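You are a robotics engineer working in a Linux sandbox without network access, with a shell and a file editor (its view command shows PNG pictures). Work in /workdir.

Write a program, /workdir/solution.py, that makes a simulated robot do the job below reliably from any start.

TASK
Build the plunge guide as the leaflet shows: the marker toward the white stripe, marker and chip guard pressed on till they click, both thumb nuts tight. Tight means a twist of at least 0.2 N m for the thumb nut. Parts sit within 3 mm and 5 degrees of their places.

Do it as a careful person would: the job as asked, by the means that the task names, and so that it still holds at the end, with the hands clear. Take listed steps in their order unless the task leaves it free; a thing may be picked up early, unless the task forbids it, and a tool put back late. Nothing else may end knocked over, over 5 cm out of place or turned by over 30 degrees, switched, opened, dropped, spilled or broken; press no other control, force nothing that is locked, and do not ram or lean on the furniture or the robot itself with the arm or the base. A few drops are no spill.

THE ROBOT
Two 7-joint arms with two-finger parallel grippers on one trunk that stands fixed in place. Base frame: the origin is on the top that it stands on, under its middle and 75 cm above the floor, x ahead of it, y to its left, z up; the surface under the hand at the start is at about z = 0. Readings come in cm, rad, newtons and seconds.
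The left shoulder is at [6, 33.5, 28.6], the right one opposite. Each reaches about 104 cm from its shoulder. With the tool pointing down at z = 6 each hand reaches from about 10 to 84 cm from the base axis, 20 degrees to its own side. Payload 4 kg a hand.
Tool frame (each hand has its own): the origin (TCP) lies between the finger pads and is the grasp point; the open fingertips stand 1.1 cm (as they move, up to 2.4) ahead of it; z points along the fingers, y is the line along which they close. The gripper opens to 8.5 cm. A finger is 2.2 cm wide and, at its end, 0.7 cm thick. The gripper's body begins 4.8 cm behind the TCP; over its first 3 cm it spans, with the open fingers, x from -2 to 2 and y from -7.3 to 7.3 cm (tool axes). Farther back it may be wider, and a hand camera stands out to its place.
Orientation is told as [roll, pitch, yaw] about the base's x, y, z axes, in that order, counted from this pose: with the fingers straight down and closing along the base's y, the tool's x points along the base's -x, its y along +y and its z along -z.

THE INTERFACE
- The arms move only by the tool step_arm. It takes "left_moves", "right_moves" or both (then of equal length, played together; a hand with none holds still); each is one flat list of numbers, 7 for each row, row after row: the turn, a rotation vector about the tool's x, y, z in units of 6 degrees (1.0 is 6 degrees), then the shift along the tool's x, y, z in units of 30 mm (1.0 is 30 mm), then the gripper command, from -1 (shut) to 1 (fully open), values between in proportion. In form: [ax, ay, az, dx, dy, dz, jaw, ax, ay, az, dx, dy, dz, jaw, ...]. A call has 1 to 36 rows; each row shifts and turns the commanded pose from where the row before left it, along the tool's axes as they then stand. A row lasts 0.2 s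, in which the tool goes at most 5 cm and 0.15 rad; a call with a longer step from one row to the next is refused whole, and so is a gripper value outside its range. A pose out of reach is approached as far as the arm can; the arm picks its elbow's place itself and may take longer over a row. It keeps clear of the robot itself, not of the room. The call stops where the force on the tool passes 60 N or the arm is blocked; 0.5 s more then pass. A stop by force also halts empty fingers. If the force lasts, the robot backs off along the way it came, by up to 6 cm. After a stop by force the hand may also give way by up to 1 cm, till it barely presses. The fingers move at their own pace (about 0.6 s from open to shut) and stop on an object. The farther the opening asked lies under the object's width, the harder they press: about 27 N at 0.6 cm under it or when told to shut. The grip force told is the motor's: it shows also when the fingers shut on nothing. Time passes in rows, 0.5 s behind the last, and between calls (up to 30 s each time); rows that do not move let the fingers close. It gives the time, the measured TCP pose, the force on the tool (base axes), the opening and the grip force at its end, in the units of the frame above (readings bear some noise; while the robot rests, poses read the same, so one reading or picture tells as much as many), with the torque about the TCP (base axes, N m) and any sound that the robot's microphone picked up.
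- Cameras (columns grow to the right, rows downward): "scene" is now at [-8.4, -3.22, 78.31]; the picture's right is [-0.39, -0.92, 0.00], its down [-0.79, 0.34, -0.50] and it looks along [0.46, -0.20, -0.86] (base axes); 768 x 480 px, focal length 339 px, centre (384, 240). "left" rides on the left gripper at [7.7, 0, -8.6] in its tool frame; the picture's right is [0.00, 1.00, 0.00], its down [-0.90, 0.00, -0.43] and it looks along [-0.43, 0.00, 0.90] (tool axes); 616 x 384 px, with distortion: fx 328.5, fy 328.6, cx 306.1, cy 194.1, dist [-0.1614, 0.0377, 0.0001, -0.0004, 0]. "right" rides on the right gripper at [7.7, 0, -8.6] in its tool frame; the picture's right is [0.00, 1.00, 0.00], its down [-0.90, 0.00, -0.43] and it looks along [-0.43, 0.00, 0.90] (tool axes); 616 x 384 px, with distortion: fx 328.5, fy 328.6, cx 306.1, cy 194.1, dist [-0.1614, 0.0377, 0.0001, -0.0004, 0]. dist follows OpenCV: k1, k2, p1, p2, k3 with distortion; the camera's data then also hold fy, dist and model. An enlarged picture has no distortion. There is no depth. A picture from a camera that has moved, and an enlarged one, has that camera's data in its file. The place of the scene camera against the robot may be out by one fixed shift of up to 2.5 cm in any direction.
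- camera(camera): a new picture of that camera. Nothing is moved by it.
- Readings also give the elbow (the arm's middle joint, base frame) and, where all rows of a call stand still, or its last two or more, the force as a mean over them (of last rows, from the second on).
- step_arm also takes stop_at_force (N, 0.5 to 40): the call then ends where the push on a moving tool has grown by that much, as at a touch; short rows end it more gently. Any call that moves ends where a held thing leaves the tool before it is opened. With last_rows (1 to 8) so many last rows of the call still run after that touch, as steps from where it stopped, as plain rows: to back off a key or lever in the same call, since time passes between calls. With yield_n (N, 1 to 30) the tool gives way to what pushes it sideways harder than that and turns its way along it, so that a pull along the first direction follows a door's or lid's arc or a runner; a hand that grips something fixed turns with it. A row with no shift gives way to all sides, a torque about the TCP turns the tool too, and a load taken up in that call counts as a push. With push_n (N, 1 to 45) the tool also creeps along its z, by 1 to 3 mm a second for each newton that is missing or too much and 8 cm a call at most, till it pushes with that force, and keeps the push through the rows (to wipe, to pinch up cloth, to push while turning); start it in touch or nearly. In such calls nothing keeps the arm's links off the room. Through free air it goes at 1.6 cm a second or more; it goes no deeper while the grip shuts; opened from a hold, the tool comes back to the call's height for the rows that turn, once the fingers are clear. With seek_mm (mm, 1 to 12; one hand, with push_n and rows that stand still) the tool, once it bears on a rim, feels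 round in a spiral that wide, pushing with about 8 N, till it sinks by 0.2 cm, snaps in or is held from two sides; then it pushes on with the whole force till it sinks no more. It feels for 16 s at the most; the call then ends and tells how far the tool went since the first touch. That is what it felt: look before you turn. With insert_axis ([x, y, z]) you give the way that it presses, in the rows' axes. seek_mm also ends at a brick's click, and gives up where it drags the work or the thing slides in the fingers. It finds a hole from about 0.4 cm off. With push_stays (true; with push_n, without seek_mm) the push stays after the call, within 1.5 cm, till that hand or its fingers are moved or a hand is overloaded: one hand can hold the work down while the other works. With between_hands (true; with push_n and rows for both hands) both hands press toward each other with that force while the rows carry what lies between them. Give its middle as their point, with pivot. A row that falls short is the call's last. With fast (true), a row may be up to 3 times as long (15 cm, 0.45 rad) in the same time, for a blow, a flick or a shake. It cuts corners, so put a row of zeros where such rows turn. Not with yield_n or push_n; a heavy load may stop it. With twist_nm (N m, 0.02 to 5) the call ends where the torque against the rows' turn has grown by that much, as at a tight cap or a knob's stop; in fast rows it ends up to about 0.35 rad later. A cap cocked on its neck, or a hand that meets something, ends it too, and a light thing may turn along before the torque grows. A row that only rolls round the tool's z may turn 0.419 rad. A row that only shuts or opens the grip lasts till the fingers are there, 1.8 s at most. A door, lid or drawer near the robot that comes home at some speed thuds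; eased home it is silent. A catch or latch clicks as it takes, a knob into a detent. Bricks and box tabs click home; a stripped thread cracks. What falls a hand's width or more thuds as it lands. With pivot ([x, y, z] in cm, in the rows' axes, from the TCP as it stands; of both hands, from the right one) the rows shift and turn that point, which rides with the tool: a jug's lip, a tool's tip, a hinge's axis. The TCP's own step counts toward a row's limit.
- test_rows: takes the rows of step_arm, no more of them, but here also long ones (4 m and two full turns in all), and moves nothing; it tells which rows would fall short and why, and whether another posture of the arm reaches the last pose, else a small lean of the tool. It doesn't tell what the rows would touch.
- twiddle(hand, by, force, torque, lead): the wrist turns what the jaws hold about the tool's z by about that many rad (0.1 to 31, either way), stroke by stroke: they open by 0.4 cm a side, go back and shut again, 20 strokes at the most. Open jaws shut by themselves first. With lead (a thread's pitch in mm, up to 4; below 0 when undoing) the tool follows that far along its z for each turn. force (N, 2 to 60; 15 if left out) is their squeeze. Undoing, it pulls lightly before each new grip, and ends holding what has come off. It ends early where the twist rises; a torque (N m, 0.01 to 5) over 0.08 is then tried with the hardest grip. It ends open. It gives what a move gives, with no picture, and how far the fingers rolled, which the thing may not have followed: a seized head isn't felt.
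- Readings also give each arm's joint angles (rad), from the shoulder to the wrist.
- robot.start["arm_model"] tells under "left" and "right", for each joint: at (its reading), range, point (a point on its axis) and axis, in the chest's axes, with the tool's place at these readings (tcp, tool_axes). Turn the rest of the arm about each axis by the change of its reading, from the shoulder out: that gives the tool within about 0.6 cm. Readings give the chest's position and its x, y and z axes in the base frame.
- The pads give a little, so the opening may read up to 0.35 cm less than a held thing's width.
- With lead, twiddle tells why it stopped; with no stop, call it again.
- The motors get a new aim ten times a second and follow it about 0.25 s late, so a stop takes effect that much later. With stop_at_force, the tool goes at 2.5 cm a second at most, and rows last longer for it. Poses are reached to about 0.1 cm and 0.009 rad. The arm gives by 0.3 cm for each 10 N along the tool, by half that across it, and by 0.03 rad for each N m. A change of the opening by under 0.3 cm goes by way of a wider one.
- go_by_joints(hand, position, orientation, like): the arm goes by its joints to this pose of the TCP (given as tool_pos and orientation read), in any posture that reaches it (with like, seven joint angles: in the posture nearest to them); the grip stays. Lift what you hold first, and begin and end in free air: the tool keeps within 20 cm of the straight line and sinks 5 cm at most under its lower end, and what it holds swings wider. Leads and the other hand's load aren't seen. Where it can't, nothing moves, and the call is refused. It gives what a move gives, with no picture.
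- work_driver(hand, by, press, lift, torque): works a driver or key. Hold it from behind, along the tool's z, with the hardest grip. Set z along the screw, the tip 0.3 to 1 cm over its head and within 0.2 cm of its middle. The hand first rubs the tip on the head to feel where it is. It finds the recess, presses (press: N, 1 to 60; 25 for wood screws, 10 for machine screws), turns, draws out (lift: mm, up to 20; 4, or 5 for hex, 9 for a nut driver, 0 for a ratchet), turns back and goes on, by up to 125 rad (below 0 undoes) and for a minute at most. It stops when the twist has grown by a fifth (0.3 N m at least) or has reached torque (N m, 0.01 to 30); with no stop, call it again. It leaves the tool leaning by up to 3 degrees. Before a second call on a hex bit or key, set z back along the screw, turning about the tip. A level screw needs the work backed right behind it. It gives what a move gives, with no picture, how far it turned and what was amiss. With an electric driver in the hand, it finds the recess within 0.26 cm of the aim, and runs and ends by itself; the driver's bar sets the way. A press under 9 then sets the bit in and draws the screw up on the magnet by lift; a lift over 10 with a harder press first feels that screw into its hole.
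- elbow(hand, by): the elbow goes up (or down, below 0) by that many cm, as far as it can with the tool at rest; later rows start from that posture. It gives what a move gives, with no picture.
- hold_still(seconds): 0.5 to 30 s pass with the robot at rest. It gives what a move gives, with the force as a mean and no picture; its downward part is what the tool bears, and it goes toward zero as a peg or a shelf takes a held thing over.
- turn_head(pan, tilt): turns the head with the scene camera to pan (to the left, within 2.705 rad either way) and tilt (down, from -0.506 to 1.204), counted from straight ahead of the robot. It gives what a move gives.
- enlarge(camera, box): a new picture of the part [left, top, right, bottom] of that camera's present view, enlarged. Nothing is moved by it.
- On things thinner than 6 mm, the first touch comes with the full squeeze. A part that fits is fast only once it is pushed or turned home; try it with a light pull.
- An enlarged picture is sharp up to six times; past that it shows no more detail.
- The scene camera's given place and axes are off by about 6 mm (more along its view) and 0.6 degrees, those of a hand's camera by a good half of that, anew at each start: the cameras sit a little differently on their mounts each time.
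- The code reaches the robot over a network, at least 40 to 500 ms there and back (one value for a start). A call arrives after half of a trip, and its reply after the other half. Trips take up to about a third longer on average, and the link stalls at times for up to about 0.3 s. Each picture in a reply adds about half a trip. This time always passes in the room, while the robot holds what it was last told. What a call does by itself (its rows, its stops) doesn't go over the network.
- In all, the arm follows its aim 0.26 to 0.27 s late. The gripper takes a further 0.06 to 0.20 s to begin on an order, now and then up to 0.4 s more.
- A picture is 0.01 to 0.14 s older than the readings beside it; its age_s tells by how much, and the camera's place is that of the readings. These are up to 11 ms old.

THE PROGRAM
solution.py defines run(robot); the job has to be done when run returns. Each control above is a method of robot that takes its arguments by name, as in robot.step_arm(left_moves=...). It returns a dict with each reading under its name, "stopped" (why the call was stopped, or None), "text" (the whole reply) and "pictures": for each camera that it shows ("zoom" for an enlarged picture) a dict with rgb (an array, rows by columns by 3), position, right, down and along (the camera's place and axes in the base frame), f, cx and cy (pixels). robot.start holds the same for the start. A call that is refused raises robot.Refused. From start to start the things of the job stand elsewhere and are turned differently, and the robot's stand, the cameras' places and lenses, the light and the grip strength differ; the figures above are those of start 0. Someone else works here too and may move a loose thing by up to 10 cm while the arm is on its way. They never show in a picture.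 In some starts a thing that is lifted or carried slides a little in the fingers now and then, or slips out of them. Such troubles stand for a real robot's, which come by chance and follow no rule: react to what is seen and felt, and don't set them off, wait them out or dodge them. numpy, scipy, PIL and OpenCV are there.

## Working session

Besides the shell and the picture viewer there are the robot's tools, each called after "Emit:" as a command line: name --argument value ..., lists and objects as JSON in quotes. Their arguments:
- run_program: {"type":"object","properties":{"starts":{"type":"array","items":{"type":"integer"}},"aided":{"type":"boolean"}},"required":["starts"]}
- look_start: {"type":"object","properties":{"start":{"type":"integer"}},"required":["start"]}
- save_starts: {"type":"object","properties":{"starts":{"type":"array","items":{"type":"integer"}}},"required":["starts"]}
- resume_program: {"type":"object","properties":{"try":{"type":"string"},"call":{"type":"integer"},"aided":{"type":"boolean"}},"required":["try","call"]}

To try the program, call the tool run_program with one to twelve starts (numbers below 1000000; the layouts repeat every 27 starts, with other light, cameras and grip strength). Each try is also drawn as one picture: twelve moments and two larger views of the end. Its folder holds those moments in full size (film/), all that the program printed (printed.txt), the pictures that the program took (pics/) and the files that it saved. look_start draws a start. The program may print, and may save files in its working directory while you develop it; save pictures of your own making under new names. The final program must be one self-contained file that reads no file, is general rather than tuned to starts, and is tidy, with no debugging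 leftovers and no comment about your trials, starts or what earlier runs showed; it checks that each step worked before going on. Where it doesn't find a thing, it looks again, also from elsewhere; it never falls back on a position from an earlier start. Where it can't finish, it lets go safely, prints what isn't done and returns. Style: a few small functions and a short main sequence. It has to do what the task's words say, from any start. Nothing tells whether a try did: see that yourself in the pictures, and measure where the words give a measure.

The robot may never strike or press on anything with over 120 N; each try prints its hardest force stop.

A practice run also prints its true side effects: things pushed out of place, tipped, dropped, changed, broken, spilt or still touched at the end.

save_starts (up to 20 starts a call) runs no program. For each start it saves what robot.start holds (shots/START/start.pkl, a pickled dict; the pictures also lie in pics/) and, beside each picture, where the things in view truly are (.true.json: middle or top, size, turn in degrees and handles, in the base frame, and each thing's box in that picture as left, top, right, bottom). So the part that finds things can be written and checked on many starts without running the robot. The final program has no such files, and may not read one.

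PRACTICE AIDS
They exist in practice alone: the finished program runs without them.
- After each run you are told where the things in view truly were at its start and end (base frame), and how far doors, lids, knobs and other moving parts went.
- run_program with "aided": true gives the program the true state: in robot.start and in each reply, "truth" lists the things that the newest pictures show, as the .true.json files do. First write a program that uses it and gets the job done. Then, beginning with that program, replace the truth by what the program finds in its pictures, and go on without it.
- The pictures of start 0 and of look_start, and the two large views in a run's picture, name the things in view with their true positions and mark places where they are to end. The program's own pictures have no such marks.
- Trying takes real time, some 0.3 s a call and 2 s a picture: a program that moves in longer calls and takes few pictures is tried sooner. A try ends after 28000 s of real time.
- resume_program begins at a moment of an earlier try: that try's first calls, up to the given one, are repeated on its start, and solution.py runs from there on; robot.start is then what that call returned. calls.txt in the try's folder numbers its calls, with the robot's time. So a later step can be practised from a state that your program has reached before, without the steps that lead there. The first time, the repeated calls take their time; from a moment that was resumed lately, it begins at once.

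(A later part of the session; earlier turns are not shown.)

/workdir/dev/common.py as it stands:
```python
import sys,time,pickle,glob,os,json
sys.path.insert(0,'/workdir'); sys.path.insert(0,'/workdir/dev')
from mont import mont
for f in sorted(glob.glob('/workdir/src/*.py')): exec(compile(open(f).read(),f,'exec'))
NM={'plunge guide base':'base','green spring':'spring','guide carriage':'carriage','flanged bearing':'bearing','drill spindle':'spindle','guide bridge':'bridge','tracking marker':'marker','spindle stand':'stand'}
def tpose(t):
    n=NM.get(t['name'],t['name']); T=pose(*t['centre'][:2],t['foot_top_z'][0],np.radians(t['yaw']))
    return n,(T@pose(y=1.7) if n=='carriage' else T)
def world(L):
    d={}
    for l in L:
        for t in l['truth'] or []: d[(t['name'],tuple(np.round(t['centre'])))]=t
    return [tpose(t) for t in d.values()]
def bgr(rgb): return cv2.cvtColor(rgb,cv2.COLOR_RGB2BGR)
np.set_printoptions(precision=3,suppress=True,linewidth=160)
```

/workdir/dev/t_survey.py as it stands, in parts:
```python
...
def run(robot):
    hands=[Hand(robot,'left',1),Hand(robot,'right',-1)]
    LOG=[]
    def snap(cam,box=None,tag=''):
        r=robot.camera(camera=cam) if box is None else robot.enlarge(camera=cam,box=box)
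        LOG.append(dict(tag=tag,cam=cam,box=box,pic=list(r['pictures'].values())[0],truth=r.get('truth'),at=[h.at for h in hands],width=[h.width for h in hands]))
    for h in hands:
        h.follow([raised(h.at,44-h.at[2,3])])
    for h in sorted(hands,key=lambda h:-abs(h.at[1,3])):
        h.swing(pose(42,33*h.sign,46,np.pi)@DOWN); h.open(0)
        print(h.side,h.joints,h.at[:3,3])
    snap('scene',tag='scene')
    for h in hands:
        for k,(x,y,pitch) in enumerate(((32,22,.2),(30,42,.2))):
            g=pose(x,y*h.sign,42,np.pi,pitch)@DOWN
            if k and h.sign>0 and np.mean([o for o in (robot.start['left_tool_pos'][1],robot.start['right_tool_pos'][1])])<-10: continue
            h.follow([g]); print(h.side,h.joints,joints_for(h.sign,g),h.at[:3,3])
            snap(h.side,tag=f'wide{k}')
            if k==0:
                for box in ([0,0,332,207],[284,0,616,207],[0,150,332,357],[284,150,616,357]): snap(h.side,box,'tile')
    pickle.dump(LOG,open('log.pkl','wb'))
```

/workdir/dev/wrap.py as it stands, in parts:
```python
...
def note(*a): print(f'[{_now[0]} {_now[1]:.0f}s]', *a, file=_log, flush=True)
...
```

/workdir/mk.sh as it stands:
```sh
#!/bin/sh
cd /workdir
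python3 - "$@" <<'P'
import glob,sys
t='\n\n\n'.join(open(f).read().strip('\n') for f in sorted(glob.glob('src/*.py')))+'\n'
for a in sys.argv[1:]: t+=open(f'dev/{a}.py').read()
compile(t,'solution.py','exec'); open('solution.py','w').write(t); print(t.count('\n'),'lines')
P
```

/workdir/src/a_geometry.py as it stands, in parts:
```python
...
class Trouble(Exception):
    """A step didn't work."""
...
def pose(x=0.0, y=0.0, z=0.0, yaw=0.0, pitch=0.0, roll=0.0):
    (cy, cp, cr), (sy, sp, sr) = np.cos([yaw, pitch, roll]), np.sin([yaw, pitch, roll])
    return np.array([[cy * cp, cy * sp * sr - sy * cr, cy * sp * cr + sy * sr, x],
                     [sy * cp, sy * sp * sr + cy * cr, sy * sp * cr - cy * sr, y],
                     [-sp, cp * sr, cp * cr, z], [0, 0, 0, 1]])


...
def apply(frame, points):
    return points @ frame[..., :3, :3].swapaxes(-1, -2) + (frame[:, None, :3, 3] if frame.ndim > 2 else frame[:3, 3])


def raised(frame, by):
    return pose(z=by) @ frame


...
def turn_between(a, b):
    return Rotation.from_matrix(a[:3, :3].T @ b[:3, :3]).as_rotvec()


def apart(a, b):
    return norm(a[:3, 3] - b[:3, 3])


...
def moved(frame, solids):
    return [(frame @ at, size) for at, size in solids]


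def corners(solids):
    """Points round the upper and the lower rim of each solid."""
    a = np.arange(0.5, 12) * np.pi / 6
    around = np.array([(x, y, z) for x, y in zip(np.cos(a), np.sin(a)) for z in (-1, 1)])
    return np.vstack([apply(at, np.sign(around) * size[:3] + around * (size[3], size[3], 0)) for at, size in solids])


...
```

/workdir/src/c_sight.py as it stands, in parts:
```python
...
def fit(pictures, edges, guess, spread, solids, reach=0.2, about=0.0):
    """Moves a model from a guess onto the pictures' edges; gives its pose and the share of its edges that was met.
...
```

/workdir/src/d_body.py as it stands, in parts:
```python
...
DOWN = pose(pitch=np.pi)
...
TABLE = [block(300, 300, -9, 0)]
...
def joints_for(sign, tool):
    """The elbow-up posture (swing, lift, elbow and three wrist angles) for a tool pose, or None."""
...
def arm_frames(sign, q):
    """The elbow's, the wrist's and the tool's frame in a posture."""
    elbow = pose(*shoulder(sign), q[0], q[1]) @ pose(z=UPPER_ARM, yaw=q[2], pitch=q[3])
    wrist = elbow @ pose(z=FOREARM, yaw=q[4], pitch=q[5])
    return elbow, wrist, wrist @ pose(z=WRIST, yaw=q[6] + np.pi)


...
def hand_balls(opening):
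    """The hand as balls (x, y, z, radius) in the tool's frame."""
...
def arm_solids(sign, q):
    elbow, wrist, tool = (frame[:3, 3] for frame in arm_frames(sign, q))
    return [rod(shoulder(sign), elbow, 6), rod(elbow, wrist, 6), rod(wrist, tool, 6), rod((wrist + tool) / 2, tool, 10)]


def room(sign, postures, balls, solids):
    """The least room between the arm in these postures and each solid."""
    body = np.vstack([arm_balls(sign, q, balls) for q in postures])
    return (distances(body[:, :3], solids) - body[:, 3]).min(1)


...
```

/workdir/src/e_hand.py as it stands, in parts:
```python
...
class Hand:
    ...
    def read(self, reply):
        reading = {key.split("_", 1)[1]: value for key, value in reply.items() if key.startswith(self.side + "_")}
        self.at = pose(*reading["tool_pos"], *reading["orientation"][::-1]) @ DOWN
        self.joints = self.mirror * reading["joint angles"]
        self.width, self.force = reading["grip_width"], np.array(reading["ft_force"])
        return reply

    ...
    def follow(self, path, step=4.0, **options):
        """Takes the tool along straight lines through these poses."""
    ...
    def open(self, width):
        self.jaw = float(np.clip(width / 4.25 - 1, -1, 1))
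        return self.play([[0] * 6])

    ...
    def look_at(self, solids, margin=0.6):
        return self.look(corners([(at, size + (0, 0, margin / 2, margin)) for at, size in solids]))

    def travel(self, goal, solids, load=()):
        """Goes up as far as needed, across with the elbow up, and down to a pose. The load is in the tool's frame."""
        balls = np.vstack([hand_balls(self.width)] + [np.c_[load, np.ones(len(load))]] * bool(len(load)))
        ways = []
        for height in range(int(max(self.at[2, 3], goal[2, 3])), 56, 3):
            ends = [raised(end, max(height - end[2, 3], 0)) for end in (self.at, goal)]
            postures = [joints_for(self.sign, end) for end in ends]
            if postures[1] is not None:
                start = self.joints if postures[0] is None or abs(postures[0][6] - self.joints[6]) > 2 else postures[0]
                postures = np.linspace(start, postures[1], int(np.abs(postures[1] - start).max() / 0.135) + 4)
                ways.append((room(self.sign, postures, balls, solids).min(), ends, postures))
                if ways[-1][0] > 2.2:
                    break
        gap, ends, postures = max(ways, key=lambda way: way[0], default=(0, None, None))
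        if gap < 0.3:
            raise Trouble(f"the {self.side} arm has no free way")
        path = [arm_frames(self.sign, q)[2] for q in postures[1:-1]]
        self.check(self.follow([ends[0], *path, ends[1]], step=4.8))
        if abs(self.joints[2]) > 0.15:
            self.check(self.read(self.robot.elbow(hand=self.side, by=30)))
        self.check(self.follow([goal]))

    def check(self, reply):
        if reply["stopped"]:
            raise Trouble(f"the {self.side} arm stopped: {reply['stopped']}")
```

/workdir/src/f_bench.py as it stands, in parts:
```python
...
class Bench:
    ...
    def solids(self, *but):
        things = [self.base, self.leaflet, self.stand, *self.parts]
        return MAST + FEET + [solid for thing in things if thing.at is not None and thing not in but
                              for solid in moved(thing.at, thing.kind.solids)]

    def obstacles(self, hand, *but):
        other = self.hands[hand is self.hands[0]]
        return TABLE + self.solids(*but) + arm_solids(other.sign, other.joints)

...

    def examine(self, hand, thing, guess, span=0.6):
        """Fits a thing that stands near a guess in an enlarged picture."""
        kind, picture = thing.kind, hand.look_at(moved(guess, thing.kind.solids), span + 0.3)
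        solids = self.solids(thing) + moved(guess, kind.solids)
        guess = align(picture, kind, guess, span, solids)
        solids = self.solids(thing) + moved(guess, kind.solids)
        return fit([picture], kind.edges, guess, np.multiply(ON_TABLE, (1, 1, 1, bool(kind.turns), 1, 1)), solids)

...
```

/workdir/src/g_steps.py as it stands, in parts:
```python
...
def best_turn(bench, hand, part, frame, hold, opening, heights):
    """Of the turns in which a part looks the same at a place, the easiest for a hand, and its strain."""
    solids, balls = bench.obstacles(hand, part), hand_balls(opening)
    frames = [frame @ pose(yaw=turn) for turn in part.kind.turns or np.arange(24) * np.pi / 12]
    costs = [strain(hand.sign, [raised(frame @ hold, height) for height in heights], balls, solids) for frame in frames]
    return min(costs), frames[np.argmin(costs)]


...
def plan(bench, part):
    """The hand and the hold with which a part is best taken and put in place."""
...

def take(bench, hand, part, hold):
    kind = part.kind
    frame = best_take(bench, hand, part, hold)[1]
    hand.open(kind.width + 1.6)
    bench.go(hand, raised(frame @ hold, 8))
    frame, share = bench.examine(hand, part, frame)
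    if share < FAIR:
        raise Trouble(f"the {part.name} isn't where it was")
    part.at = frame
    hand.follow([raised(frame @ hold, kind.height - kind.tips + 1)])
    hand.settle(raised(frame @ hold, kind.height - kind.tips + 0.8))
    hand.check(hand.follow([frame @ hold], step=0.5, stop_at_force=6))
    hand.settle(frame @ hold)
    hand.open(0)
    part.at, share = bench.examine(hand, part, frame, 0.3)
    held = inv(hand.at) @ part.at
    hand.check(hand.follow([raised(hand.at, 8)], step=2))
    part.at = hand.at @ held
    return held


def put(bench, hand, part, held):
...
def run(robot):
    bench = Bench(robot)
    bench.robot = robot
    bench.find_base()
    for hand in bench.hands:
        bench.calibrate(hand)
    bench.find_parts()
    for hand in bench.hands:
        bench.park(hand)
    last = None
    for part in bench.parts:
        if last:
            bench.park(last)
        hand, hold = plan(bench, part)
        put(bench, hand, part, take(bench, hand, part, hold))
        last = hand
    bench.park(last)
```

```bash
cd /workdir; cut -c1-200 runs/009_start12/log.txt | grep -v '^  File\|^    '; python3 - <<'E'
import pickle
D=pickle.load(open('runs/009_start12/log.pkl','rb')); t=0
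for i,(n,kw,r) in enumerate(D['calls'][:32]):
    if n in('step_arm','elbow'): print(i+1,n,kw,round(r['time_s']-t,1),r['left_joint angles'] if 'left' in str(kw) else r['right_joint angles'])
    t=r.get('time_s',t)
E
```

```text
[4 9s]   > elbow left hand out of reach, approached as far as the arm can: row 1
[9 19s]   > elbow right hand out of reach, approached as far as the arm can: row 1
[13 23s]   > elbow left hand out of reach, approached as far as the arm can: row 1
[16 24s]   fit#0 base l 0.74 at [25.58  3.42  0.  ] d [-0.01  0.06  0.  ] [0.  0.  0.2] true-off [0.48 0.22 0.  ] tilt 0 yaw 0.1
[18 31s]   > elbow left hand out of reach, approached as far as the arm can: row 1
[20 32s]   fit#1 base l 0.91 at [25.45  3.5   0.08] d [-0.05  0.01  0.08] [ 0.5  0.4 -0.1] true-off [0.27 0.25 0.08] tilt 0 yaw -0.0
[22 37s]   > elbow left hand out of reach, approached as far as the arm can: row 1
[24 38s]   fit#2 base l 0.88 at [25.47  2.98  0.12] d [0.01 0.12 0.12] [ 0.5 -0.2 -0.1] true-off [ 0.3  -0.18  0.12] tilt 0 yaw -0.0
[26 43s]   > elbow left hand out of reach, approached as far as the arm can: row 1
[28 44s]   fit#3 base l 0.82 at [24.9   2.85  0.14] d [0.08 0.02 0.14] [-0.2 -0.5 -0.1] true-off [-0.16 -0.28  0.14] tilt 0 yaw 0.0
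[30 51s]   > elbow left hand out of reach, approached as far as the arm can: row 1
[31 52s] calibrate left done (array([ 0.04, -0.04,  0.19]), array([-0.009,  0.003,  0.   ])) cpu 0.9
[33 58s]   > elbow right hand out of reach, approached as far as the arm can: row 1
[35 59s]   fit#4 base r 0.84 at [25.13  3.7   0.37] d [-0.02 -0.06  0.37] [ 0.2  0.3 -0. ] true-off [0.   0.47 0.37] tilt 0 yaw 0.0
[37 64s]   > elbow right hand out of reach, approached as far as the arm can: row 1
[39 64s]   fit#5 base r 0.87 at [25.6   3.31  0.31] d [-0.02  0.01  0.31] [ 0.3 -0.  -0. ] true-off [0.46 0.12 0.31] tilt 0 yaw -0.0
[42 69s]   fit#6 base r 0.89 at [25.33  2.71  0.26] d [0.03 0.16 0.26] [ 0.1 -0.1  0.2] true-off [ 0.22 -0.48  0.26] tilt 0 yaw 0.2
[44 75s]   > elbow right hand out of reach, approached as far as the arm can: row 1
[45 75s] calibrate right done (array([-0.26,  0.09,  0.4 ]), array([-0.003, -0.003, -0.002])) cpu 0.9
[47 78s]   > elbow left hand out of reach, approached as far as the arm can: row 1
[53 82s]   fit#7 chip guard r 0.90 at [22.82 25.01  0.  ] d [0.02 0.04 0.  ] [0. 0. 0.] true-off [-0.08  0.01  0.  ] tilt 0
[54 82s]   fit#8 carriage r 0.60 at [ 11.88 -13.21   0.  ] d [-0.02 -0.    0.  ] [ 0.  0. -0.] true-off [-0.18  0.01  0.  ] tilt 0 yaw -0.4
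[55 82s]   fit#9 carriage l 0.60 at [ 12.01 -13.2    0.  ] d [ 0.01 -0.03  0.  ] [0.  0.  0.6] true-off [-0.05  0.03  0.  ] tilt 0 yaw -0.6
[56 82s]   fit#10 bridge r 0.77 at [ 24.54 -29.03   1.  ] d [0.   0.03 0.  ] [ 0.   0.  -0.1] true-off [-0.06  0.07  0.  ] tilt 0 yaw 179.9
[57 82s]   fit#11 thumb nut r 1.00 at [ 31.72 -10.44   0.  ] d [0.   0.02 0.  ] [0. 0. 0.] true-off [-0.08  0.06  0.  ] tilt 0
[58 82s]   fit#12 thumb nut r 1.00 at [ 32.18 -18.61   0.  ] d [-0.02  0.02  0.  ] [0. 0. 0.] true-off [-0.02  0.09  0.  ] tilt 0
[59 82s]   fit#13 spring l 0.90 at [27.   16.08  0.  ] d [-0.02 -0.01  0.  ] [0. 0. 0.] true-off [ 0.2   0.08 -0.15] tilt 0
[60 82s]   fit#14 spring l 0.89 at [31.08 18.26  0.  ] d [ 0.03 -0.01  0.  ] [0. 0. 0.] true-off [ 0.18  0.16 -0.15] tilt 0
[61 82s]   fit#15 stand l 0.76 at [36.32 32.97  0.  ] d [0.01 0.04 0.  ] [ 0.   0.  -0.1] true-off [ 0.02 -0.03  0.  ] tilt 0 yaw 90.1
[62 82s]   fit#16 bearing l 0.98 at [22.95 33.33  0.  ] d [-0.02  0.04  0.  ] [0. 0. 0.] true-off [0.05 0.03 0.  ] tilt 0
[63 82s]   fit#17 drill bush r 0.93 at [14.77 14.16  0.  ] d [-0.02 -0.03  0.  ] [0. 0. 0.] true-off [-0.03  0.06  0.  ] tilt 0
[64 82s]   fit#18 marker r 0.93 at [ 19.47 -39.71   0.  ] d [0. 0. 0.] [0. 0. 0.] true-off [-0.03 -0.01 -0.02] tilt 0
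[64 82s] find_parts done  cpu 6.3
[66 93s]   > elbow left hand out of reach, approached as far as the arm can: row 1
[69 98s]   > elbow right hand out of reach, approached as far as the arm can: row 1
[70 99s] plan drill bush done ('right', np.float64(0.0)) cpu 0.3
[74 109s]   fit#19 drill bush r 0.99 at [14.81 14.05  0.  ] d [ 0.02 -0.01  0.  ] [0. 0. 0.] true-off [ 0.01 -0.05  0.  ] tilt 0
[86 120s]   fit#20 drill bush r 0.96 at [14.83 14.14  0.  ] d [-0.01 -0.    0.  ] [0. 0. 0.] true-off [-0.07  0.04  0.  ] tilt 0
[87 121s] take right drill bush done w 2.67 q [ 1.3  0.6  0.1  1.7 -0.1  0.9  0.2] cpu 0.4
[89 125s]   > elbow right hand out of reach, approached as far as the arm can: row 1
[91 126s]   fit#21 drill bush r 0.97 at [25.04  3.35 21.81] d [-0.12 -0.01  0.1 ] [ 0.  1. -0.] true-off [-0.15  0.02  0.11] tilt 1
[92 126s]   fit#22 base r 0.80 at [25.09  3.15  0.  ] d [-0.01  0.03  0.  ] [ 0.   0.  -0.1] true-off [-0.01 -0.05  0.  ] tilt 0 yaw 0.0
[98 135s]   > step_arm stopped in row 9 (right hand): the force on the tool changed by as much as was asked; the commanded pose now lies on the row's line, as far along as the tool got
[98 135s] depth [-0.051  0.016  0.09 ] stopped in row 9 (right hand): the force on the tool changed by as much as was asked; the commanded pose now lies on the row's line, as far along as the tool got
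[102 139s]   fit#23 drill bush r 0.89 at [25.1   3.15  0.46] d [0.   0.01 0.06] [0. 0. 0.] true-off [ 0.   -0.05  0.06] tilt 0
[102 139s] put right drill bush done w 3.66 q [ 0.8  0.3  0.3  1.8 -0.1  1.1 -1. ] cpu 0.6
[104 148s]   > elbow right hand out of reach, approached as far as the arm can: row 1
[105 148s] plan chip guard done ('right', np.float64(0.0)) cpu 0.1
[106 150s] take right chip guard TROUBLE the right arm has no free way
[106 150s] Traceback (most recent call last):
<run_path>.Trouble: the right arm has no free way

[106 150s] END real 197 cpu 14
1 step_arm {'left_moves': 3} 1.3 [-0.206, 0.171, -0.663, 1.283, 0.106, 1.721, 2.709]
2 step_arm {'right_moves': 5} 1.6 [0.258, 0.414, -0.529, 0.962, 0.209, 1.81, 2.442]
3 step_arm {'left_moves': 24} 5.4 [-0.161, 0.101, -0.183, 1.232, 0.019, 1.815, -0.021]
4 elbow {'hand': 'left', 'by': 30} 0.9 [-0.161, 0.101, -0.185, 1.232, 0.021, 1.815, -0.019]
5 step_arm {'left_moves': 1} 0.8 [-0.166, 0.082, -0.182, 1.251, 0.017, 1.806, -0.014]
6 step_arm {'right_moves': 23} 5.2 [0.035, 0.08, 0.044, 1.248, -0.003, 1.817, 0.009]
7 step_arm {'right_moves': 1} 0.8 [0.037, 0.086, 0.044, 1.244, -0.003, 1.815, 0.01]
8 step_arm {'right_moves': 7} 2.0 [0.23, -0.213, -0.204, 1.538, 0.045, 1.63, -0.433]
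9 elbow {'hand': 'right', 'by': 30} 0.9 [0.23, -0.211, -0.201, 1.536, 0.044, 1.632, -0.429]
10 step_arm {'right_moves': 2} 0.9 [0.229, -0.229, -0.206, 1.702, 0.04, 1.482, -0.438]
12 step_arm {'left_moves': 7} 2.1 [-0.007, -0.223, -0.358, 1.527, -0.01, 1.634, -0.346]
13 elbow {'hand': 'left', 'by': 30} 0.9 [-0.007, -0.222, -0.356, 1.525, -0.012, 1.634, -0.344]
14 step_arm {'left_moves': 2} 1.0 [-0.007, -0.239, -0.363, 1.702, -0.017, 1.477, -0.356]
17 step_arm {'left_moves': 9} 5.9 [0.333, 0.166, -0.798, 1.395, 0.122, 1.635, -1.466]
18 elbow {'hand': 'left', 'by': 30} 0.9 [0.332, 0.166, -0.798, 1.395, 0.122, 1.634, -1.466]
19 step_arm {'left_moves': 3} 1.3 [0.302, 0.204, -0.817, 1.726, 0.152, 1.278, -1.503]
21 step_arm {'left_moves': 14} 3.7 [0.086, 0.295, -1.138, 1.719, 0.276, 1.306, -0.237]
22 elbow {'hand': 'left', 'by': 30} 1.2 [0.195, 0.237, -0.958, 1.723, 0.199, 1.286, -0.155]
23 step_arm {'left_moves': 1} 0.8 [0.199, 0.239, -0.962, 1.721, 0.201, 1.286, -0.152]
25 step_arm {'left_moves': 14} 3.7 [0.023, 0.37, -1.297, 1.714, 0.368, 1.339, 1.049]
26 elbow {'hand': 'left', 'by': 30} 1.4 [0.18, 0.248, -0.993, 1.719, 0.216, 1.292, 1.215]
27 step_arm {'left_moves': 1} 0.8 [0.178, 0.248, -0.997, 1.719, 0.218, 1.292, 1.223]
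29 step_arm {'left_moves': 30} 7.0 [-0.298, 0.099, -0.344, 1.234, 0.033, 1.815, -0.035]
30 elbow {'hand': 'left', 'by': 30} 0.8 [-0.297, 0.099, -0.344, 1.237, 0.037, 1.813, -0.035]
31 step_arm {'left_moves': 1} 0.8 [-0.297, 0.099, -0.344, 1.237, 0.037, 1.813, -0.035]
32 step_arm {'right_moves': 20} 4.7 [0.677, 0.283, -0.59, 1.21, 0.157, 1.693, 1.218]
```

```bash
cd /workdir; python3 - <<'E'
import pickle
D=pickle.load(open('runs/009_start12/log.pkl','rb')); t=0
for i,(n,kw,r) in enumerate(D['calls']):
    if n in('step_arm',) and 73<i<100: print(i+1,kw,round(r['time_s']-t,1),r['right_tool_pos'],r['right_orientation'],r['right_ft_force'],r['right_grip_width'])
    t=r.get('time_s',t)
s=open('src/e_hand.py').read()
a=s.index('    def travel'); b=s.index('    def check')
s=s[:a]+'''    def travel(self, goal, solids, load=()):
        """Goes up as far as needed, across by the joints, and down to a pose. The load is in the tool's frame."""
        balls = np.vstack([hand_balls(self.width), *((*point, 0.5) for point in load)])
        ways = []
        for height in range(int(min(self.at[2, 3], goal[2, 3])), 56, 3):
            start, end = (raised(frame, max(height - frame[2, 3], 0)) for frame in (self.at, goal))
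            first, last = joints_for(self.sign, start), joints_for(self.sign, end)
            if last is not None:
                postures = np.linspace(self.joints if first is None or abs(first[6] - self.joints[6]) > 2 else first, last, 25)
                ways.append((room(self.sign, postures, balls, solids).min(), start, end, postures))
                if ways[-1][0] > 2.5:
                    break
        gap, start, end, postures = max(ways, key=lambda way: way[0], default=(0,) * 4)
        if gap < 0.3:
            raise Trouble(f"the {self.side} arm has no free way")
        if apart(self.at, start) > 0.1:
            self.check(self.follow([start]))
        try:
            self.check(self.swing(end, postures[-1]))
        except self.robot.Refused:
            self.check(self.follow([arm_frames(self.sign, q)[2] for q in postures[2::2]]))
        if apart(end, goal) > 0.1:
            self.check(self.follow([goal]))

    def swing(self, goal, posture):
        angles = Rotation.from_matrix((goal @ DOWN)[:3, :3]).as_euler("xyz")
        return self.read(self.robot.go_by_joints(hand=self.side, position=goal[:3, 3].tolist(), orientation=angles.tolist(),
                                                 like=(self.mirror * posture).tolist()))

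'''+s[b:]
open('src/e_hand.py','w').write(s)
s=open('src/g_steps.py').read()
s=s.replace('''    for hand in bench.hands:
        bench.park(hand)
    last = None
    for part in bench.parts:
        if last:
            bench.park(last)
        hand, hold = plan(bench, part)
        put(bench, hand, part, take(bench, hand, part, hold))
        last = hand
    bench.park(last)
''','''    for part in bench.parts:
        hand, hold = plan(bench, part)
        bench.park(bench.other(hand))
        put(bench, hand, part, take(bench, hand, part, hold))
    bench.park(hand)
''')
s=s.replace("solids, balls = bench.obstacles(hand, part), hand_balls(opening)","solids, balls = bench.obstacles(hand, part, parked=True), hand_balls(opening)")
s=s.replace('''    hand.open(0)
    part.at, share = bench.examine(hand, part, frame, 0.3)
    held = inv(hand.at) @ part.at
''','''    hand.open(0)
    part.at, share = bench.examine(hand, part, frame, 0.3)
    held = inv(hand.at) @ part.at
    part.seen = in_hand(hand, part, held)
''')
s=s.replace('''    part.at = hand.at @ held
    part.at, share = fit([hand.look_at(moved(part.at, kind.solids))], kind.edges, part.at, (0.2, 0.03, 0.2, 0.005, 0.05, 0.005),
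                         moved(part.at, kind.solids), about=kind.tips + 0.9)
''','''    slip = inv(part.seen) @ in_hand(hand, part, held)
    note("slip", slip[:3, 3], np.degrees(turn_between(pose(), slip)))
''')
s=s.replace('''def take(''','''def in_hand(hand, part, held):
    kind, at = part.kind, hand.at @ held
    at, share = fit([hand.look_at(moved(at, kind.solids))], kind.edges, at, (0.2, 0.03, 0.2, 0.005, 0.05, 0.005),
                    moved(at, kind.solids), about=kind.tips + 0.9)
    return inv(hand.at) @ at


def take(''')
open('src/g_steps.py','w').write(s)
s=open('src/f_bench.py').read()
a=s.index('    def obstacles'); b=s.index('    def examine')
s=s[:a]+'''    def other(self, hand):
        return self.hands[hand is self.hands[0]]

    def obstacles(self, hand, *but, parked=False):
        other = self.other(hand)
        posture = joints_for(other.sign, self.parking(other)) if parked else other.joints
        return TABLE + self.solids(*but) + arm_solids(other.sign, posture)

    def go(self, hand, goal, held=None):
        load = apply(inv(hand.at) @ held.at, corners(held.kind.solids)) if held else ()
        hand.travel(goal, self.obstacles(hand, held), load)

    def parking(self, hand):
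        """High up at the hand's own side, but not far past the things on the table."""
        aside = 33 if self.base.at is None else np.clip(hand.sign * self.base.at[1, 3] + 40, 33, 50)
        return pose(40, hand.sign * aside, 50, np.pi) @ DOWN

    def park(self, hand):
        if apart(hand.at, self.parking(hand)) > 2:
            self.go(hand, self.parking(hand))

'''+s[b:]
open('src/f_bench.py','w').write(s)
E
./mk.sh wrap; python3 -c "
exec(open('dev/common.py').read())
for y in(33,50): print(joints_for(1,pose(40,y,50,np.pi)@DOWN))"
```

```text
75 {'right_moves': 2} 1.2 [15.0, 13.97, 6.22] [0.003, -0.004, -1.831] [0.4, -0.7, -0.2] 4.29
76 {'right_moves': 1} 0.8 [14.85, 14.17, 5.99] [0.004, -0.002, -1.829] [-0.2, 0.0, -0.4] 4.29
77 {'right_moves': 1} 0.9 [14.85, 14.07, 6.03] [-0.007, 0.005, -1.838] [0.1, -0.1, 0.3] 4.29
78 {'right_moves': 1} 0.8 [14.83, 14.1, 5.99] [0.004, 0.0, -1.829] [0.1, 0.7, -0.4] 4.29
79 {'right_moves': 1} 0.8 [14.74, 14.05, 6.03] [-0.005, -0.005, -1.838] [0.4, 0.2, -0.3] 4.29
80 {'right_moves': 4, 'stop_at_force': 6} 1.4 [14.87, 14.01, 4.32] [0.0, 0.005, -1.829] [0.2, 0.6, -0.2] 4.29
81 {'right_moves': 1} 0.8 [14.74, 14.12, 4.31] [0.004, -0.004, -1.836] [-0.2, -0.5, 0.2] 4.29
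82 {'right_moves': 1} 0.8 [14.86, 14.01, 4.42] [0.0, 0.005, -1.829] [1.0, 0.8, -0.6] 4.29
83 {'right_moves': 1} 0.8 [14.75, 14.13, 4.31] [0.003, -0.003, -1.836] [-0.2, -0.3, -0.2] 4.29
84 {'right_moves': 1} 0.7 [14.81, 13.99, 4.34] [-0.005, 0.0, -1.831] [0.3, -0.3, -0.7] 4.29
85 {'right_moves': 1} 1.8 [14.84, 14.03, 4.29] [-0.004, 0.0, -1.832] [-0.3, 0.0, 0.0] 2.67
87 {'right_moves': 4} 1.5 [14.8, 14.02, 12.24] [-0.004, 0.0, -1.832] [1.0, 0.2, -0.6] 2.67
88 {'right_moves': 14} 3.5 [25.31, 3.0, 26.13] [-0.002, 0.0, -0.96] [0.0, -1.0, -0.8] 2.67
90 {'right_moves': 1} 0.9 [25.19, 3.18, 26.0] [0.0, 0.002, -0.955] [0.4, -0.7, -1.2] 2.67
93 {'right_moves': 8} 2.7 [25.16, 3.05, 7.28] [-0.005, 0.002, -0.964] [1.3, -0.3, -0.5] 2.67
94 {'right_moves': 1} 0.8 [25.21, 3.14, 6.97] [-0.005, 0.002, -0.955] [-0.3, -0.6, -1.2] 2.67
95 {'right_moves': 1} 0.8 [25.21, 3.14, 7.09] [-0.005, 0.002, -0.964] [0.5, 0.8, -0.9] 2.67
96 {'right_moves': 1} 0.8 [25.22, 3.04, 6.96] [-0.009, -0.007, -0.955] [-0.1, -0.2, -1.3] 2.67
97 {'right_moves': 1} 0.7 [25.13, 3.15, 7.02] [-0.005, 0.002, -0.963] [0.3, -0.1, -1.0] 2.67
98 {'right_moves': 9, 'stop_at_force': 6} 2.7 [25.13, 3.11, 4.78] [0.002, 0.001, -0.96] [1.1, 0.1, 0.8] 2.67
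99 {'right_moves': 1} 1.6 [25.09, 3.06, 4.76] [0.002, 0.001, -0.96] [0.6, -0.3, -0.4] 3.61
100 {'right_moves': 4} 1.4 [25.15, 3.08, 7.68] [0.002, 0.001, -0.96] [0.1, -0.3, -0.3] 3.66
899 lines
[0.    0.104 0.    1.125 0.    1.912 0.   ]
[0.464 0.207 0.    1.    0.    1.935 0.464]
```

Emit:
run_program --starts '[12,5]' --aided true

```text
start 12: the program ran to its end; ended at 279 s after 209 calls; force stops 0; side effects: none; picture: runs/010_start12/film.png
truly, at the start (base frame, cm): plunge guide base middle [25.1, 3.2, 8.6], turned -100.0 degrees; drill bush middle [14.8, 14.1, 1.4], turned -100.0 degrees; green spring middle [30.9, 18.1, 2.8], turned -88.0 degrees; green spring middle [26.8, 16.0, 2.8], turned 5.0 degrees; guide carriage middle [10.5, -13.9, 1.5], turned -66.0 degrees; flanged bearing middle [22.9, 33.3, 1.2], turned -129.0 degrees; drill spindle middle [36.3, 33.1, 7.8], turned -75.0 degrees; guide bridge middle [24.6, -29.1, 1.6], turned -26.0 degrees; chip guard middle [22.9, 25.0, 1.7], turned -99.0 degrees; tracking marker middle [19.5, -39.7, 1.7], turned -82.0 degrees; thumb nut middle [31.8, -10.5, 0.9], turned -59.0 degrees; thumb nut middle [32.2, -18.7, 0.9], turned -81.0 degrees; leaflet middle [53.0, -4.5, 13.3], turned -73.0 degrees; spindle stand middle [36.3, 33.0, 3.0], turned -75.0 degrees; bridge rest middle [24.6, -29.1, 0.5], turned -28.0 degrees
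truly, at the end (base frame, cm): plunge guide base middle [25.1, 3.2, 8.6], turned -100.0 degrees; drill bush middle [25.1, 3.3, 1.8], turned -140.0 degrees; green spring middle [24.2, -2.1, 4.6], turned -80.0 degrees; green spring middle [26.0, 8.6, 4.6], turned 20.0 degrees; guide carriage middle [23.5, 3.5, 8.8], turned -100.0 degrees; flanged bearing middle [22.9, 33.3, 1.2], turned -129.0 degrees; drill spindle middle [36.3, 33.1, 7.8], turned -75.0 degrees; guide bridge middle [24.6, -29.1, 1.6], turned -26.0 degrees; chip guard middle [25.1, 3.2, 3.6], turned -134.0 degrees; tracking marker middle [19.5, -39.7, 1.7], turned -82.0 degrees; thumb nut middle [31.8, -10.5, 0.9], turned -59.0 degrees; thumb nut middle [32.2, -18.7, 0.9], turned -81.0 degrees; spindle stand middle [36.3, 33.0, 3.0], turned -75.0 degrees; leaflet middle [53.0, -4.5, 13.3], turned -73.0 degrees
rt, hold))
                           ~~~~^^^^^^^^^^^^^^^^^^^^^^^^^
  File "solution.py", line 887, in g
    try: r = f(*a, **k)
             ~^^^^^^^^^
  File "solution.py", line 776, in take
    raise Trouble(f"the {part.name} isn't where it was")
<run_path>.Trouble: the marker isn't where it was

start 5: the program ran to its end; ended at 159 s after 78 calls; force stops 0; side effects: none; picture: runs/010_start5/film.png
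truly, at the start (base frame, cm): plunge guide base middle [26.5, 18.1, 8.6], turned -80.0 degrees; drill bush middle [14.0, 26.7, 1.4], turned -80.0 degrees; green spring middle [30.8, 30.6, 2.8], turned -75.0 degrees; green spring middle [20.8, 33.1, 2.8], turned 8.0 degrees; guide carriage middle [16.0, -0.8, 1.5], turned -86.0 degrees; drill spindle middle [36.4, 43.8, 7.8], turned -85.0 degrees; guide bridge middle [25.9, -16.2, 1.6], turned -4.0 degrees; chip guard middle [26.5, 41.2, 1.7], turned -54.0 degrees; tracking marker middle [30.7, -10.6, 1.7], turned -119.0 degrees; thumb nut middle [30.8, 4.0, 0.9], turned -121.0 degrees; thumb nut middle [30.2, -4.7, 0.9], turned -101.0 degrees; leaflet middle [50.5, 14.9, 13.3], turned -103.0 degrees; spindle stand middle [36.4, 43.7, 3.0], turned -85.0 degrees; bridge rest middle [25.9, -16.2, 0.5], turned -6.0 degrees
truly, at the end (base frame, cm): plunge guide base middle [26.5, 18.1, 8.6], turned -80.0 degrees; drill bush middle [26.0, 18.0, 2.7], turned -176.0 degrees; green spring middle [30.8, 30.6, 2.8], turned -75.0 degrees; green spring middle [20.8, 33.1, 2.8], turned 8.0 degrees; guide carriage middle [16.0, -0.8, 1.5], turned -86.0 degrees; flanged bearing middle [16.0, 51.0, 1.2], turned -92.0 degrees; drill spindle middle [36.4, 43.8, 7.8], turned -85.0 degrees; guide bridge middle [25.9, -16.2, 1.6], turned -4.0 degrees; chip guard middle [26.5, 41.2, 1.7], turned -54.0 degrees; tracking marker middle [30.7, -10.6, 1.7], turned -119.0 degrees; thumb nut middle [30.8, 4.0, 0.9], turned -121.0 degrees; thumb nut middle [30.2, -4.7, 0.9], turned -101.0 degrees; leaflet middle [50.5, 14.9, 13.3], turned -103.0 degrees; spindle stand middle [36.4, 43.7, 3.0], turned -85.0 degrees; bridge rest middle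 [25.9, -16.2, 0.5], turned -6.0 degrees
  File "solution.py", line 613, in go
    hand.travel(goal, self.obstacles(hand, held), load)
    ~~~~~~~~~~~^^^^^^^^^^^^^^^^^^^^^^^^^^^^^^^^^^^^^^^^
  File "solution.py", line 562, in travel
    raise Trouble(f"the {self.side} arm has no free way")
<run_path>.Trouble: the right arm has no free way
```

```bash
cd /workdir; cat > lg.sh <<'E'
#!/bin/sh
# lg.sh run_start [from-pattern]
sed -n "/${2:-find_parts}/,\$p" /workdir/runs/$1/log.txt | grep -v '^  File\|^    \|^$' | grep -v '^\(left\|right\)[_ ]\|^chest\|^head\|^time_s\|^truth' | sed 's/np.float64//g; s/; the commanded pose now lies.*//; s/  */ /g' | cut -c1-${3:-190}
E
chmod +x lg.sh; ./lg.sh 010_start12; ./lg.sh 010_start5
```

```text
[42 73s] find_parts done cpu 6.8
[42 73s] plan drill bush done ('right', (0.0)) cpu 0.4
[47 89s] fit#22 drill bush r 0.97 at [14.82 14.14 0. ] d [0. 0.04 0. ] [0. 0. 0.] true-off [0.02 0.04 0. ] tilt 0
[59 100s] fit#23 drill bush r 0.95 at [14.89 14.12 0. ] d [ 0.01 -0. 0. ] [0. 0. 0.] true-off [-0.01 0.02 0. ] tilt 0
[60 100s] fit#24 drill bush r 0.95 at [14.9 14.16 0.02] d [-0.04 0. 0.02] [ 0. 0.6 -0. ] true-off [-0. 0.04 0.02] tilt 0
[61 101s] take right drill bush done w 2.69 q [ 1.4 0.6 0. 1.7 -0. 0.9 0.1] cpu 0.5
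[64 104s] fit#25 drill bush r 0.96 at [25.21 3.22 21.65] d [-0.06 -0.02 -0.01] [-0. 0.2 0. ] true-off [ 0.01 0.02 -0.05] tilt 0
[64 104s] slip [-0.016 -0.019 -0.031] [-0.062 -0.422 0. ]
[65 104s] fit#26 base r 0.86 at [25.13 3.23 0. ] d [-0.02 0.04 0. ] [0. 0. 0.] true-off [0.03 0.03 0. ] tilt 0 yaw -0.0
[71 113s] > step_arm stopped in row 9 (right hand): the force on the tool changed by as much as was asked
[71 113s] depth [-0.016 0.019 0.02 ] stopped in row 9 (right hand): the force on the tool changed by as much as was asked
[75 117s] fit#27 drill bush r 1.00 at [25.11 3.24 0.35] d [ 0.01 -0.02 -0.05] [0. 0. 0.] true-off [ 0.01 -0.06 -0.05] tilt 0
[75 117s] put right drill bush done w 3.6 q [ 1.1 0.3 0. 1.8 -0. 1.1 0.5] cpu 0.6
[75 117s] plan chip guard done ('right', (0.0)) cpu 0.1
[79 122s] fit#28 chip guard r 0.94 at [22.89 24.96 0. ] d [ 0.02 -0.01 0. ] [0. 0. 0.] true-off [-0.01 -0.04 0. ] tilt 0
[91 133s] fit#29 chip guard r 0.94 at [22.9 24.98 0. ] d [ 0.02 -0. 0. ] [0. 0. 0.] true-off [-0. -0.02 0. ] tilt 0
[92 133s] fit#30 chip guard r 0.95 at [22.9 24.98 -0.02] d [-0. 0. -0.02] [ 0. 0.4 -0. ] true-off [-0.01 -0.03 -0.02] tilt 0
[93 135s] take right chip guard done w 4.91 q [ 1.3 0.9 0. 1.1 -0. 1.1 -0. ] cpu 0.4
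[96 138s] fit#31 chip guard r 0.95 at [25.11 3.23 22.63] d [-0.02 -0.01 0.01] [ 0.1 0.5 -0. ] true-off [-0.01 0.02 -0.07] tilt 0
[96 138s] slip [-0.024 -0.015 0.03 ] [ 0.046 0.112 -0.001]
[97 138s] fit#32 base r 0.72 at [25.13 3.25 0. ] d [-0.01 -0. 0. ] [ 0. 0. -0.1] true-off [0.03 0.05 0. ] tilt 0 yaw -0.1
[103 146s] > step_arm heard: snap | stopped in row 7 (right hand): the force on the tool changed by as much as was asked
[103 146s] depth [-0.008 -0.02 -0.06 ] stopped in row 7 (right hand): the force on the tool changed by as much as was asked
[104 149s] press 10 [ 0.002 -0.02 -0.06 ] time_s: 148.6
[105 151s] press 20 [ 0.192 0.1 -0.91 ] time_s: 150.7
[106 153s] press 30 [ 0.242 0.14 -1.27 ] time_s: 152.9
[110 158s] fit#33 chip guard r 1.00 at [25.17 3.23 1.9 ] d [-0.02 0.04 0.1 ] [0. 0. 0.] true-off [0.07 0.03 0. ] tilt 0
[110 158s] put right chip guard done w 5.78 q [ 1.1 0.3 0. 1.8 -0. 1. 0.5] cpu 0.5
[110 158s] plan spring done ('right', (0.0)) cpu 0.2
[115 164s] fit#34 spring r 0.92 at [26.94 16.15 0. ] d [ 0.02 -0.02 0. ] [0. 0. 0.] true-off [ 0.14 0.15 -0.15] tilt 0
[125 172s] fit#35 spring r 0.86 at [26.95 16.1 0. ] d [0.01 0. 0. ] [0. 0. 0.] true-off [ 0.15 0.2 -0.15] tilt 0
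[126 172s] fit#36 spring r 0.94 at [26.82 15.82 0.11] d [0.31 0.02 0.11] [ 0. -3.7 0. ] true-off [ 0.1 0.07 -0.04] tilt 0
[127 174s] take right spring done w 2.33 q [ 1.2 0.7 0. 1.4 -0. 1. 0.1] cpu 0.5
[131 178s] fit#37 spring r 0.96 at [25.86 8.29 20.16] d [ 0.37 -0.02 0.06] [ 0. -3.8 0. ] true-off [0.03 0.05 0. ] tilt 0
[131 178s] slip [ 0.062 -0.036 -0.057] [ 0.01 -0.116 0.001]
[132 178s] fit#38 base r 0.69 at [25.11 3.22 0. ] d [0.03 0.03 0. ] [0. 0. 0.1] true-off [0.01 0.02 0. ] tilt 0 yaw 0.1
[139 192s] depth [0.099 0.109 4.5 ] None
[143 195s] fit#39 spring r 0.96 at [26.08 8.65 1.6 ] d [-0.02 0.02 -0.2 ] [0. 0. 0.] true-off [ 0.08 0.05 -0.35] tilt 0
[143 195s] put right spring done w 3.24 q [ 1.1 0.4 0. 1.6 -0. 1.1 0. ] cpu 0.7
[143 195s] plan spring done ('right', (0.0)) cpu 0.2
[147 199s] fit#40 spring r 0.98 at [30.94 18.16 0. ] d [ 0.06 -0. 0. ] [0. 0. 0.] true-off [ 0.04 0.06 -0.15] tilt 0
[159 209s] fit#41 spring r 0.90 at [30.99 18.28 0. ] d [0.02 0.02 0. ] [0. 0. 0.] true-off [ 0.09 0.18 -0.15] tilt 0
[160 209s] fit#42 spring r 0.89 at [31.1 18.44 -0.09] d [-0.19 0.01 -0.09] [-0.1 2.6 0. ] true-off [ 0.14 0.24 -0.25] tilt 0
[161 211s] take right spring done w 2.31 q [ 1.1 0.8 0. 1.3 -0. 1.1 0.1] cpu 0.5
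[164 215s] fit#43 spring r 0.91 at [24.04 -2.47 20.33] d [0.27 0.02 0.09] [ 0. -3.4 0. ] true-off [0.02 0.07 0.08] tilt 0
[164 215s] slip [0.45 0.007 0.207] [ 0.064 -6.021 -0.005]
[165 215s] fit#44 base r 0.85 at [25.13 3.2 0. ] d [0.01 0.03 0. ] [ 0. 0. -0.1] true-off [0.03 0. 0. ] tilt 0 yaw -0.0
[169 226s] depth [0.057 0.109 4.64 ] None
[173 230s] fit#45 spring r 0.96 at [24.19 -2.2 1.35] d [-0.02 0.01 -0.45] [0. 0. 0.] true-off [-0.01 -0.1 -0.6 ] tilt 0
[173 230s] put right spring done w 3.24 q [ 1. 0.2 0. 1.9 -0. 1. -0.1] cpu 0.7
[173 230s] plan carriage done ('left', (0.0)) cpu 0.0
[177 240s] fit#46 carriage l 0.57 at [ 11.96 -13.24 0. ] d [0. 0.01 0. ] [ 0. 0. -0.1] true-off [-0.1 -0.01 0. ] tilt 0 yaw -0.6
[189 251s] fit#47 carriage l 0.63 at [ 12. -13.17 0. ] d [-0.01 -0.01 0. ] [ 0. 0. -0.1] true-off [-0.06 -0.05 0. ] tilt 0 yaw 0.3
[190 251s] fit#48 carriage l 0.66 at [ 11.99 -13.16 0. ] d [-0.01 0. 0. ] [ 0. -0.2 -0. ] true-off [-0.07 -0.13 0. ] tilt 0 yaw 0.3
[191 253s] take left carriage done w 4.03 q [-1.4 0.6 -0. 1.7 0. 0.8 -0.3] cpu 0.7
[194 257s] fit#49 carriage l 0.62 at [16.26 4.76 22.5 ] d [ 0.02 -0.03 0.01] [ 0.1 -0.2 -0.1] true-off [-0.12 -0.04 0. ] tilt 0 yaw -0.1
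[194 257s] slip [ 0.03 -0.032 0.008] [ 0.057 0.075 -0.116]
[195 257s] fit#50 base l 0.36 at [25.18 3.2 0. ] d [-0. 0.05 0. ] [0. 0. 0.6] true-off [ 0.08 -0. 0. ] tilt 0 yaw 0.5
[201 266s] > step_arm stopped in row 12 (left hand): the force on the tool changed by as much as was asked
[201 266s] depth [-0.061 -0.071 7.45 ] stopped in row 12 (left hand): the force on the tool changed by as much as was asked
[205 269s] fit#51 carriage l 0.49 at [25.15 3.21 7.32] d [-0.01 -0.03 0.02] [0. 0. 0.] true-off [-0.03 -0.01 0.02] tilt 0 yaw 0.5
[205 269s] put left carriage done w 4.69 q [-1. 0.2 0.1 1.8 -0. 1.2 0.7] cpu 0.6
[205 269s] plan marker done ('right', (0.0)) cpu 0.2
[209 279s] fit#52 marker r 0.00 at [31.68 18.19 0. ] d [-0. 0. 0.] [0. 0. 0.] true-off [12.18 57.89 -0.02] tilt 0
[209 279s] take right marker TROUBLE the marker isn't where it was
[209 279s] Traceback (most recent call last):
<run_path>.Trouble: the marker isn't where it was
[209 279s] END real 437 cpu 20
[41 82s] find_parts done cpu 7.3
[41 82s] plan drill bush done ('right', (40.0)) cpu 0.8
[47 112s] fit#21 drill bush r 0.92 at [14.03 26.57 0. ] d [ 0.04 -0. 0. ] [0. 0. 0.] true-off [ 0.03 -0.13 0. ] tilt 0
[59 127s] fit#22 drill bush r 0.99 at [14.14 26.54 0. ] d [-0.02 0.02 0. ] [0. 0. 0.] true-off [ 0.04 -0.16 0. ] tilt 0
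[60 127s] fit#23 drill bush r 0.97 at [14.12 26.59 -0.02] d [ 0.06 0. -0.02] [ 0.1 0.2 -0. ] true-off [ 0.02 -0.1 -0.02] tilt 0
[61 130s] take right drill bush done w 2.68 q [ 0.8 0.7 0.6 1.9 0.9 -0. 1.6] cpu 0.6
[63 132s] REFUSED go_by_joints it found no way there; nothing moved
[65 141s] fit#24 drill bush r 0.99 at [26.71 17.95 21.52] d [ 0.11 -0.02 0.01] [ 0. 0.2 -0. ] true-off [-0.09 -0.05 0.02] tilt 0
[65 141s] slip [ 0.054 -0.026 0.031] [-0.049 0.061 0. ]
[66 141s] fit#25 base r 0.55 at [26.47 18.04 0. ] d [ 0. -0.02 0. ] [0. 0. 0.3] true-off [-0.03 -0.06 0. ] tilt 0 yaw -1.4
[72 151s] > step_arm stopped in row 6 (right hand): the force on the tool changed by as much as was asked
[72 151s] depth [-0.015 -0.031 1.35 ] stopped in row 6 (right hand): the force on the tool changed by as much as was asked
[76 156s] fit#26 drill bush r 0.00 at [26.47 18.04 0.4 ] d [0. 0. 0.] [0. 0. 0.] true-off [ 0.47 0.04 -0.9 ] tilt 33
[76 156s] put right drill bush done w 3.57 q [ 1.3 0.6 0.5 1.6 -1.1 1.2 -1.1] cpu 0.8
[76 156s] plan chip guard done ('right', (40.0)) cpu 0.7
[77 159s] take right chip guard TROUBLE the right arm has no free way
[77 159s] Traceback (most recent call last):
<run_path>.Trouble: the right arm has no free way
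[77 159s] END real 216 cpu 16
```

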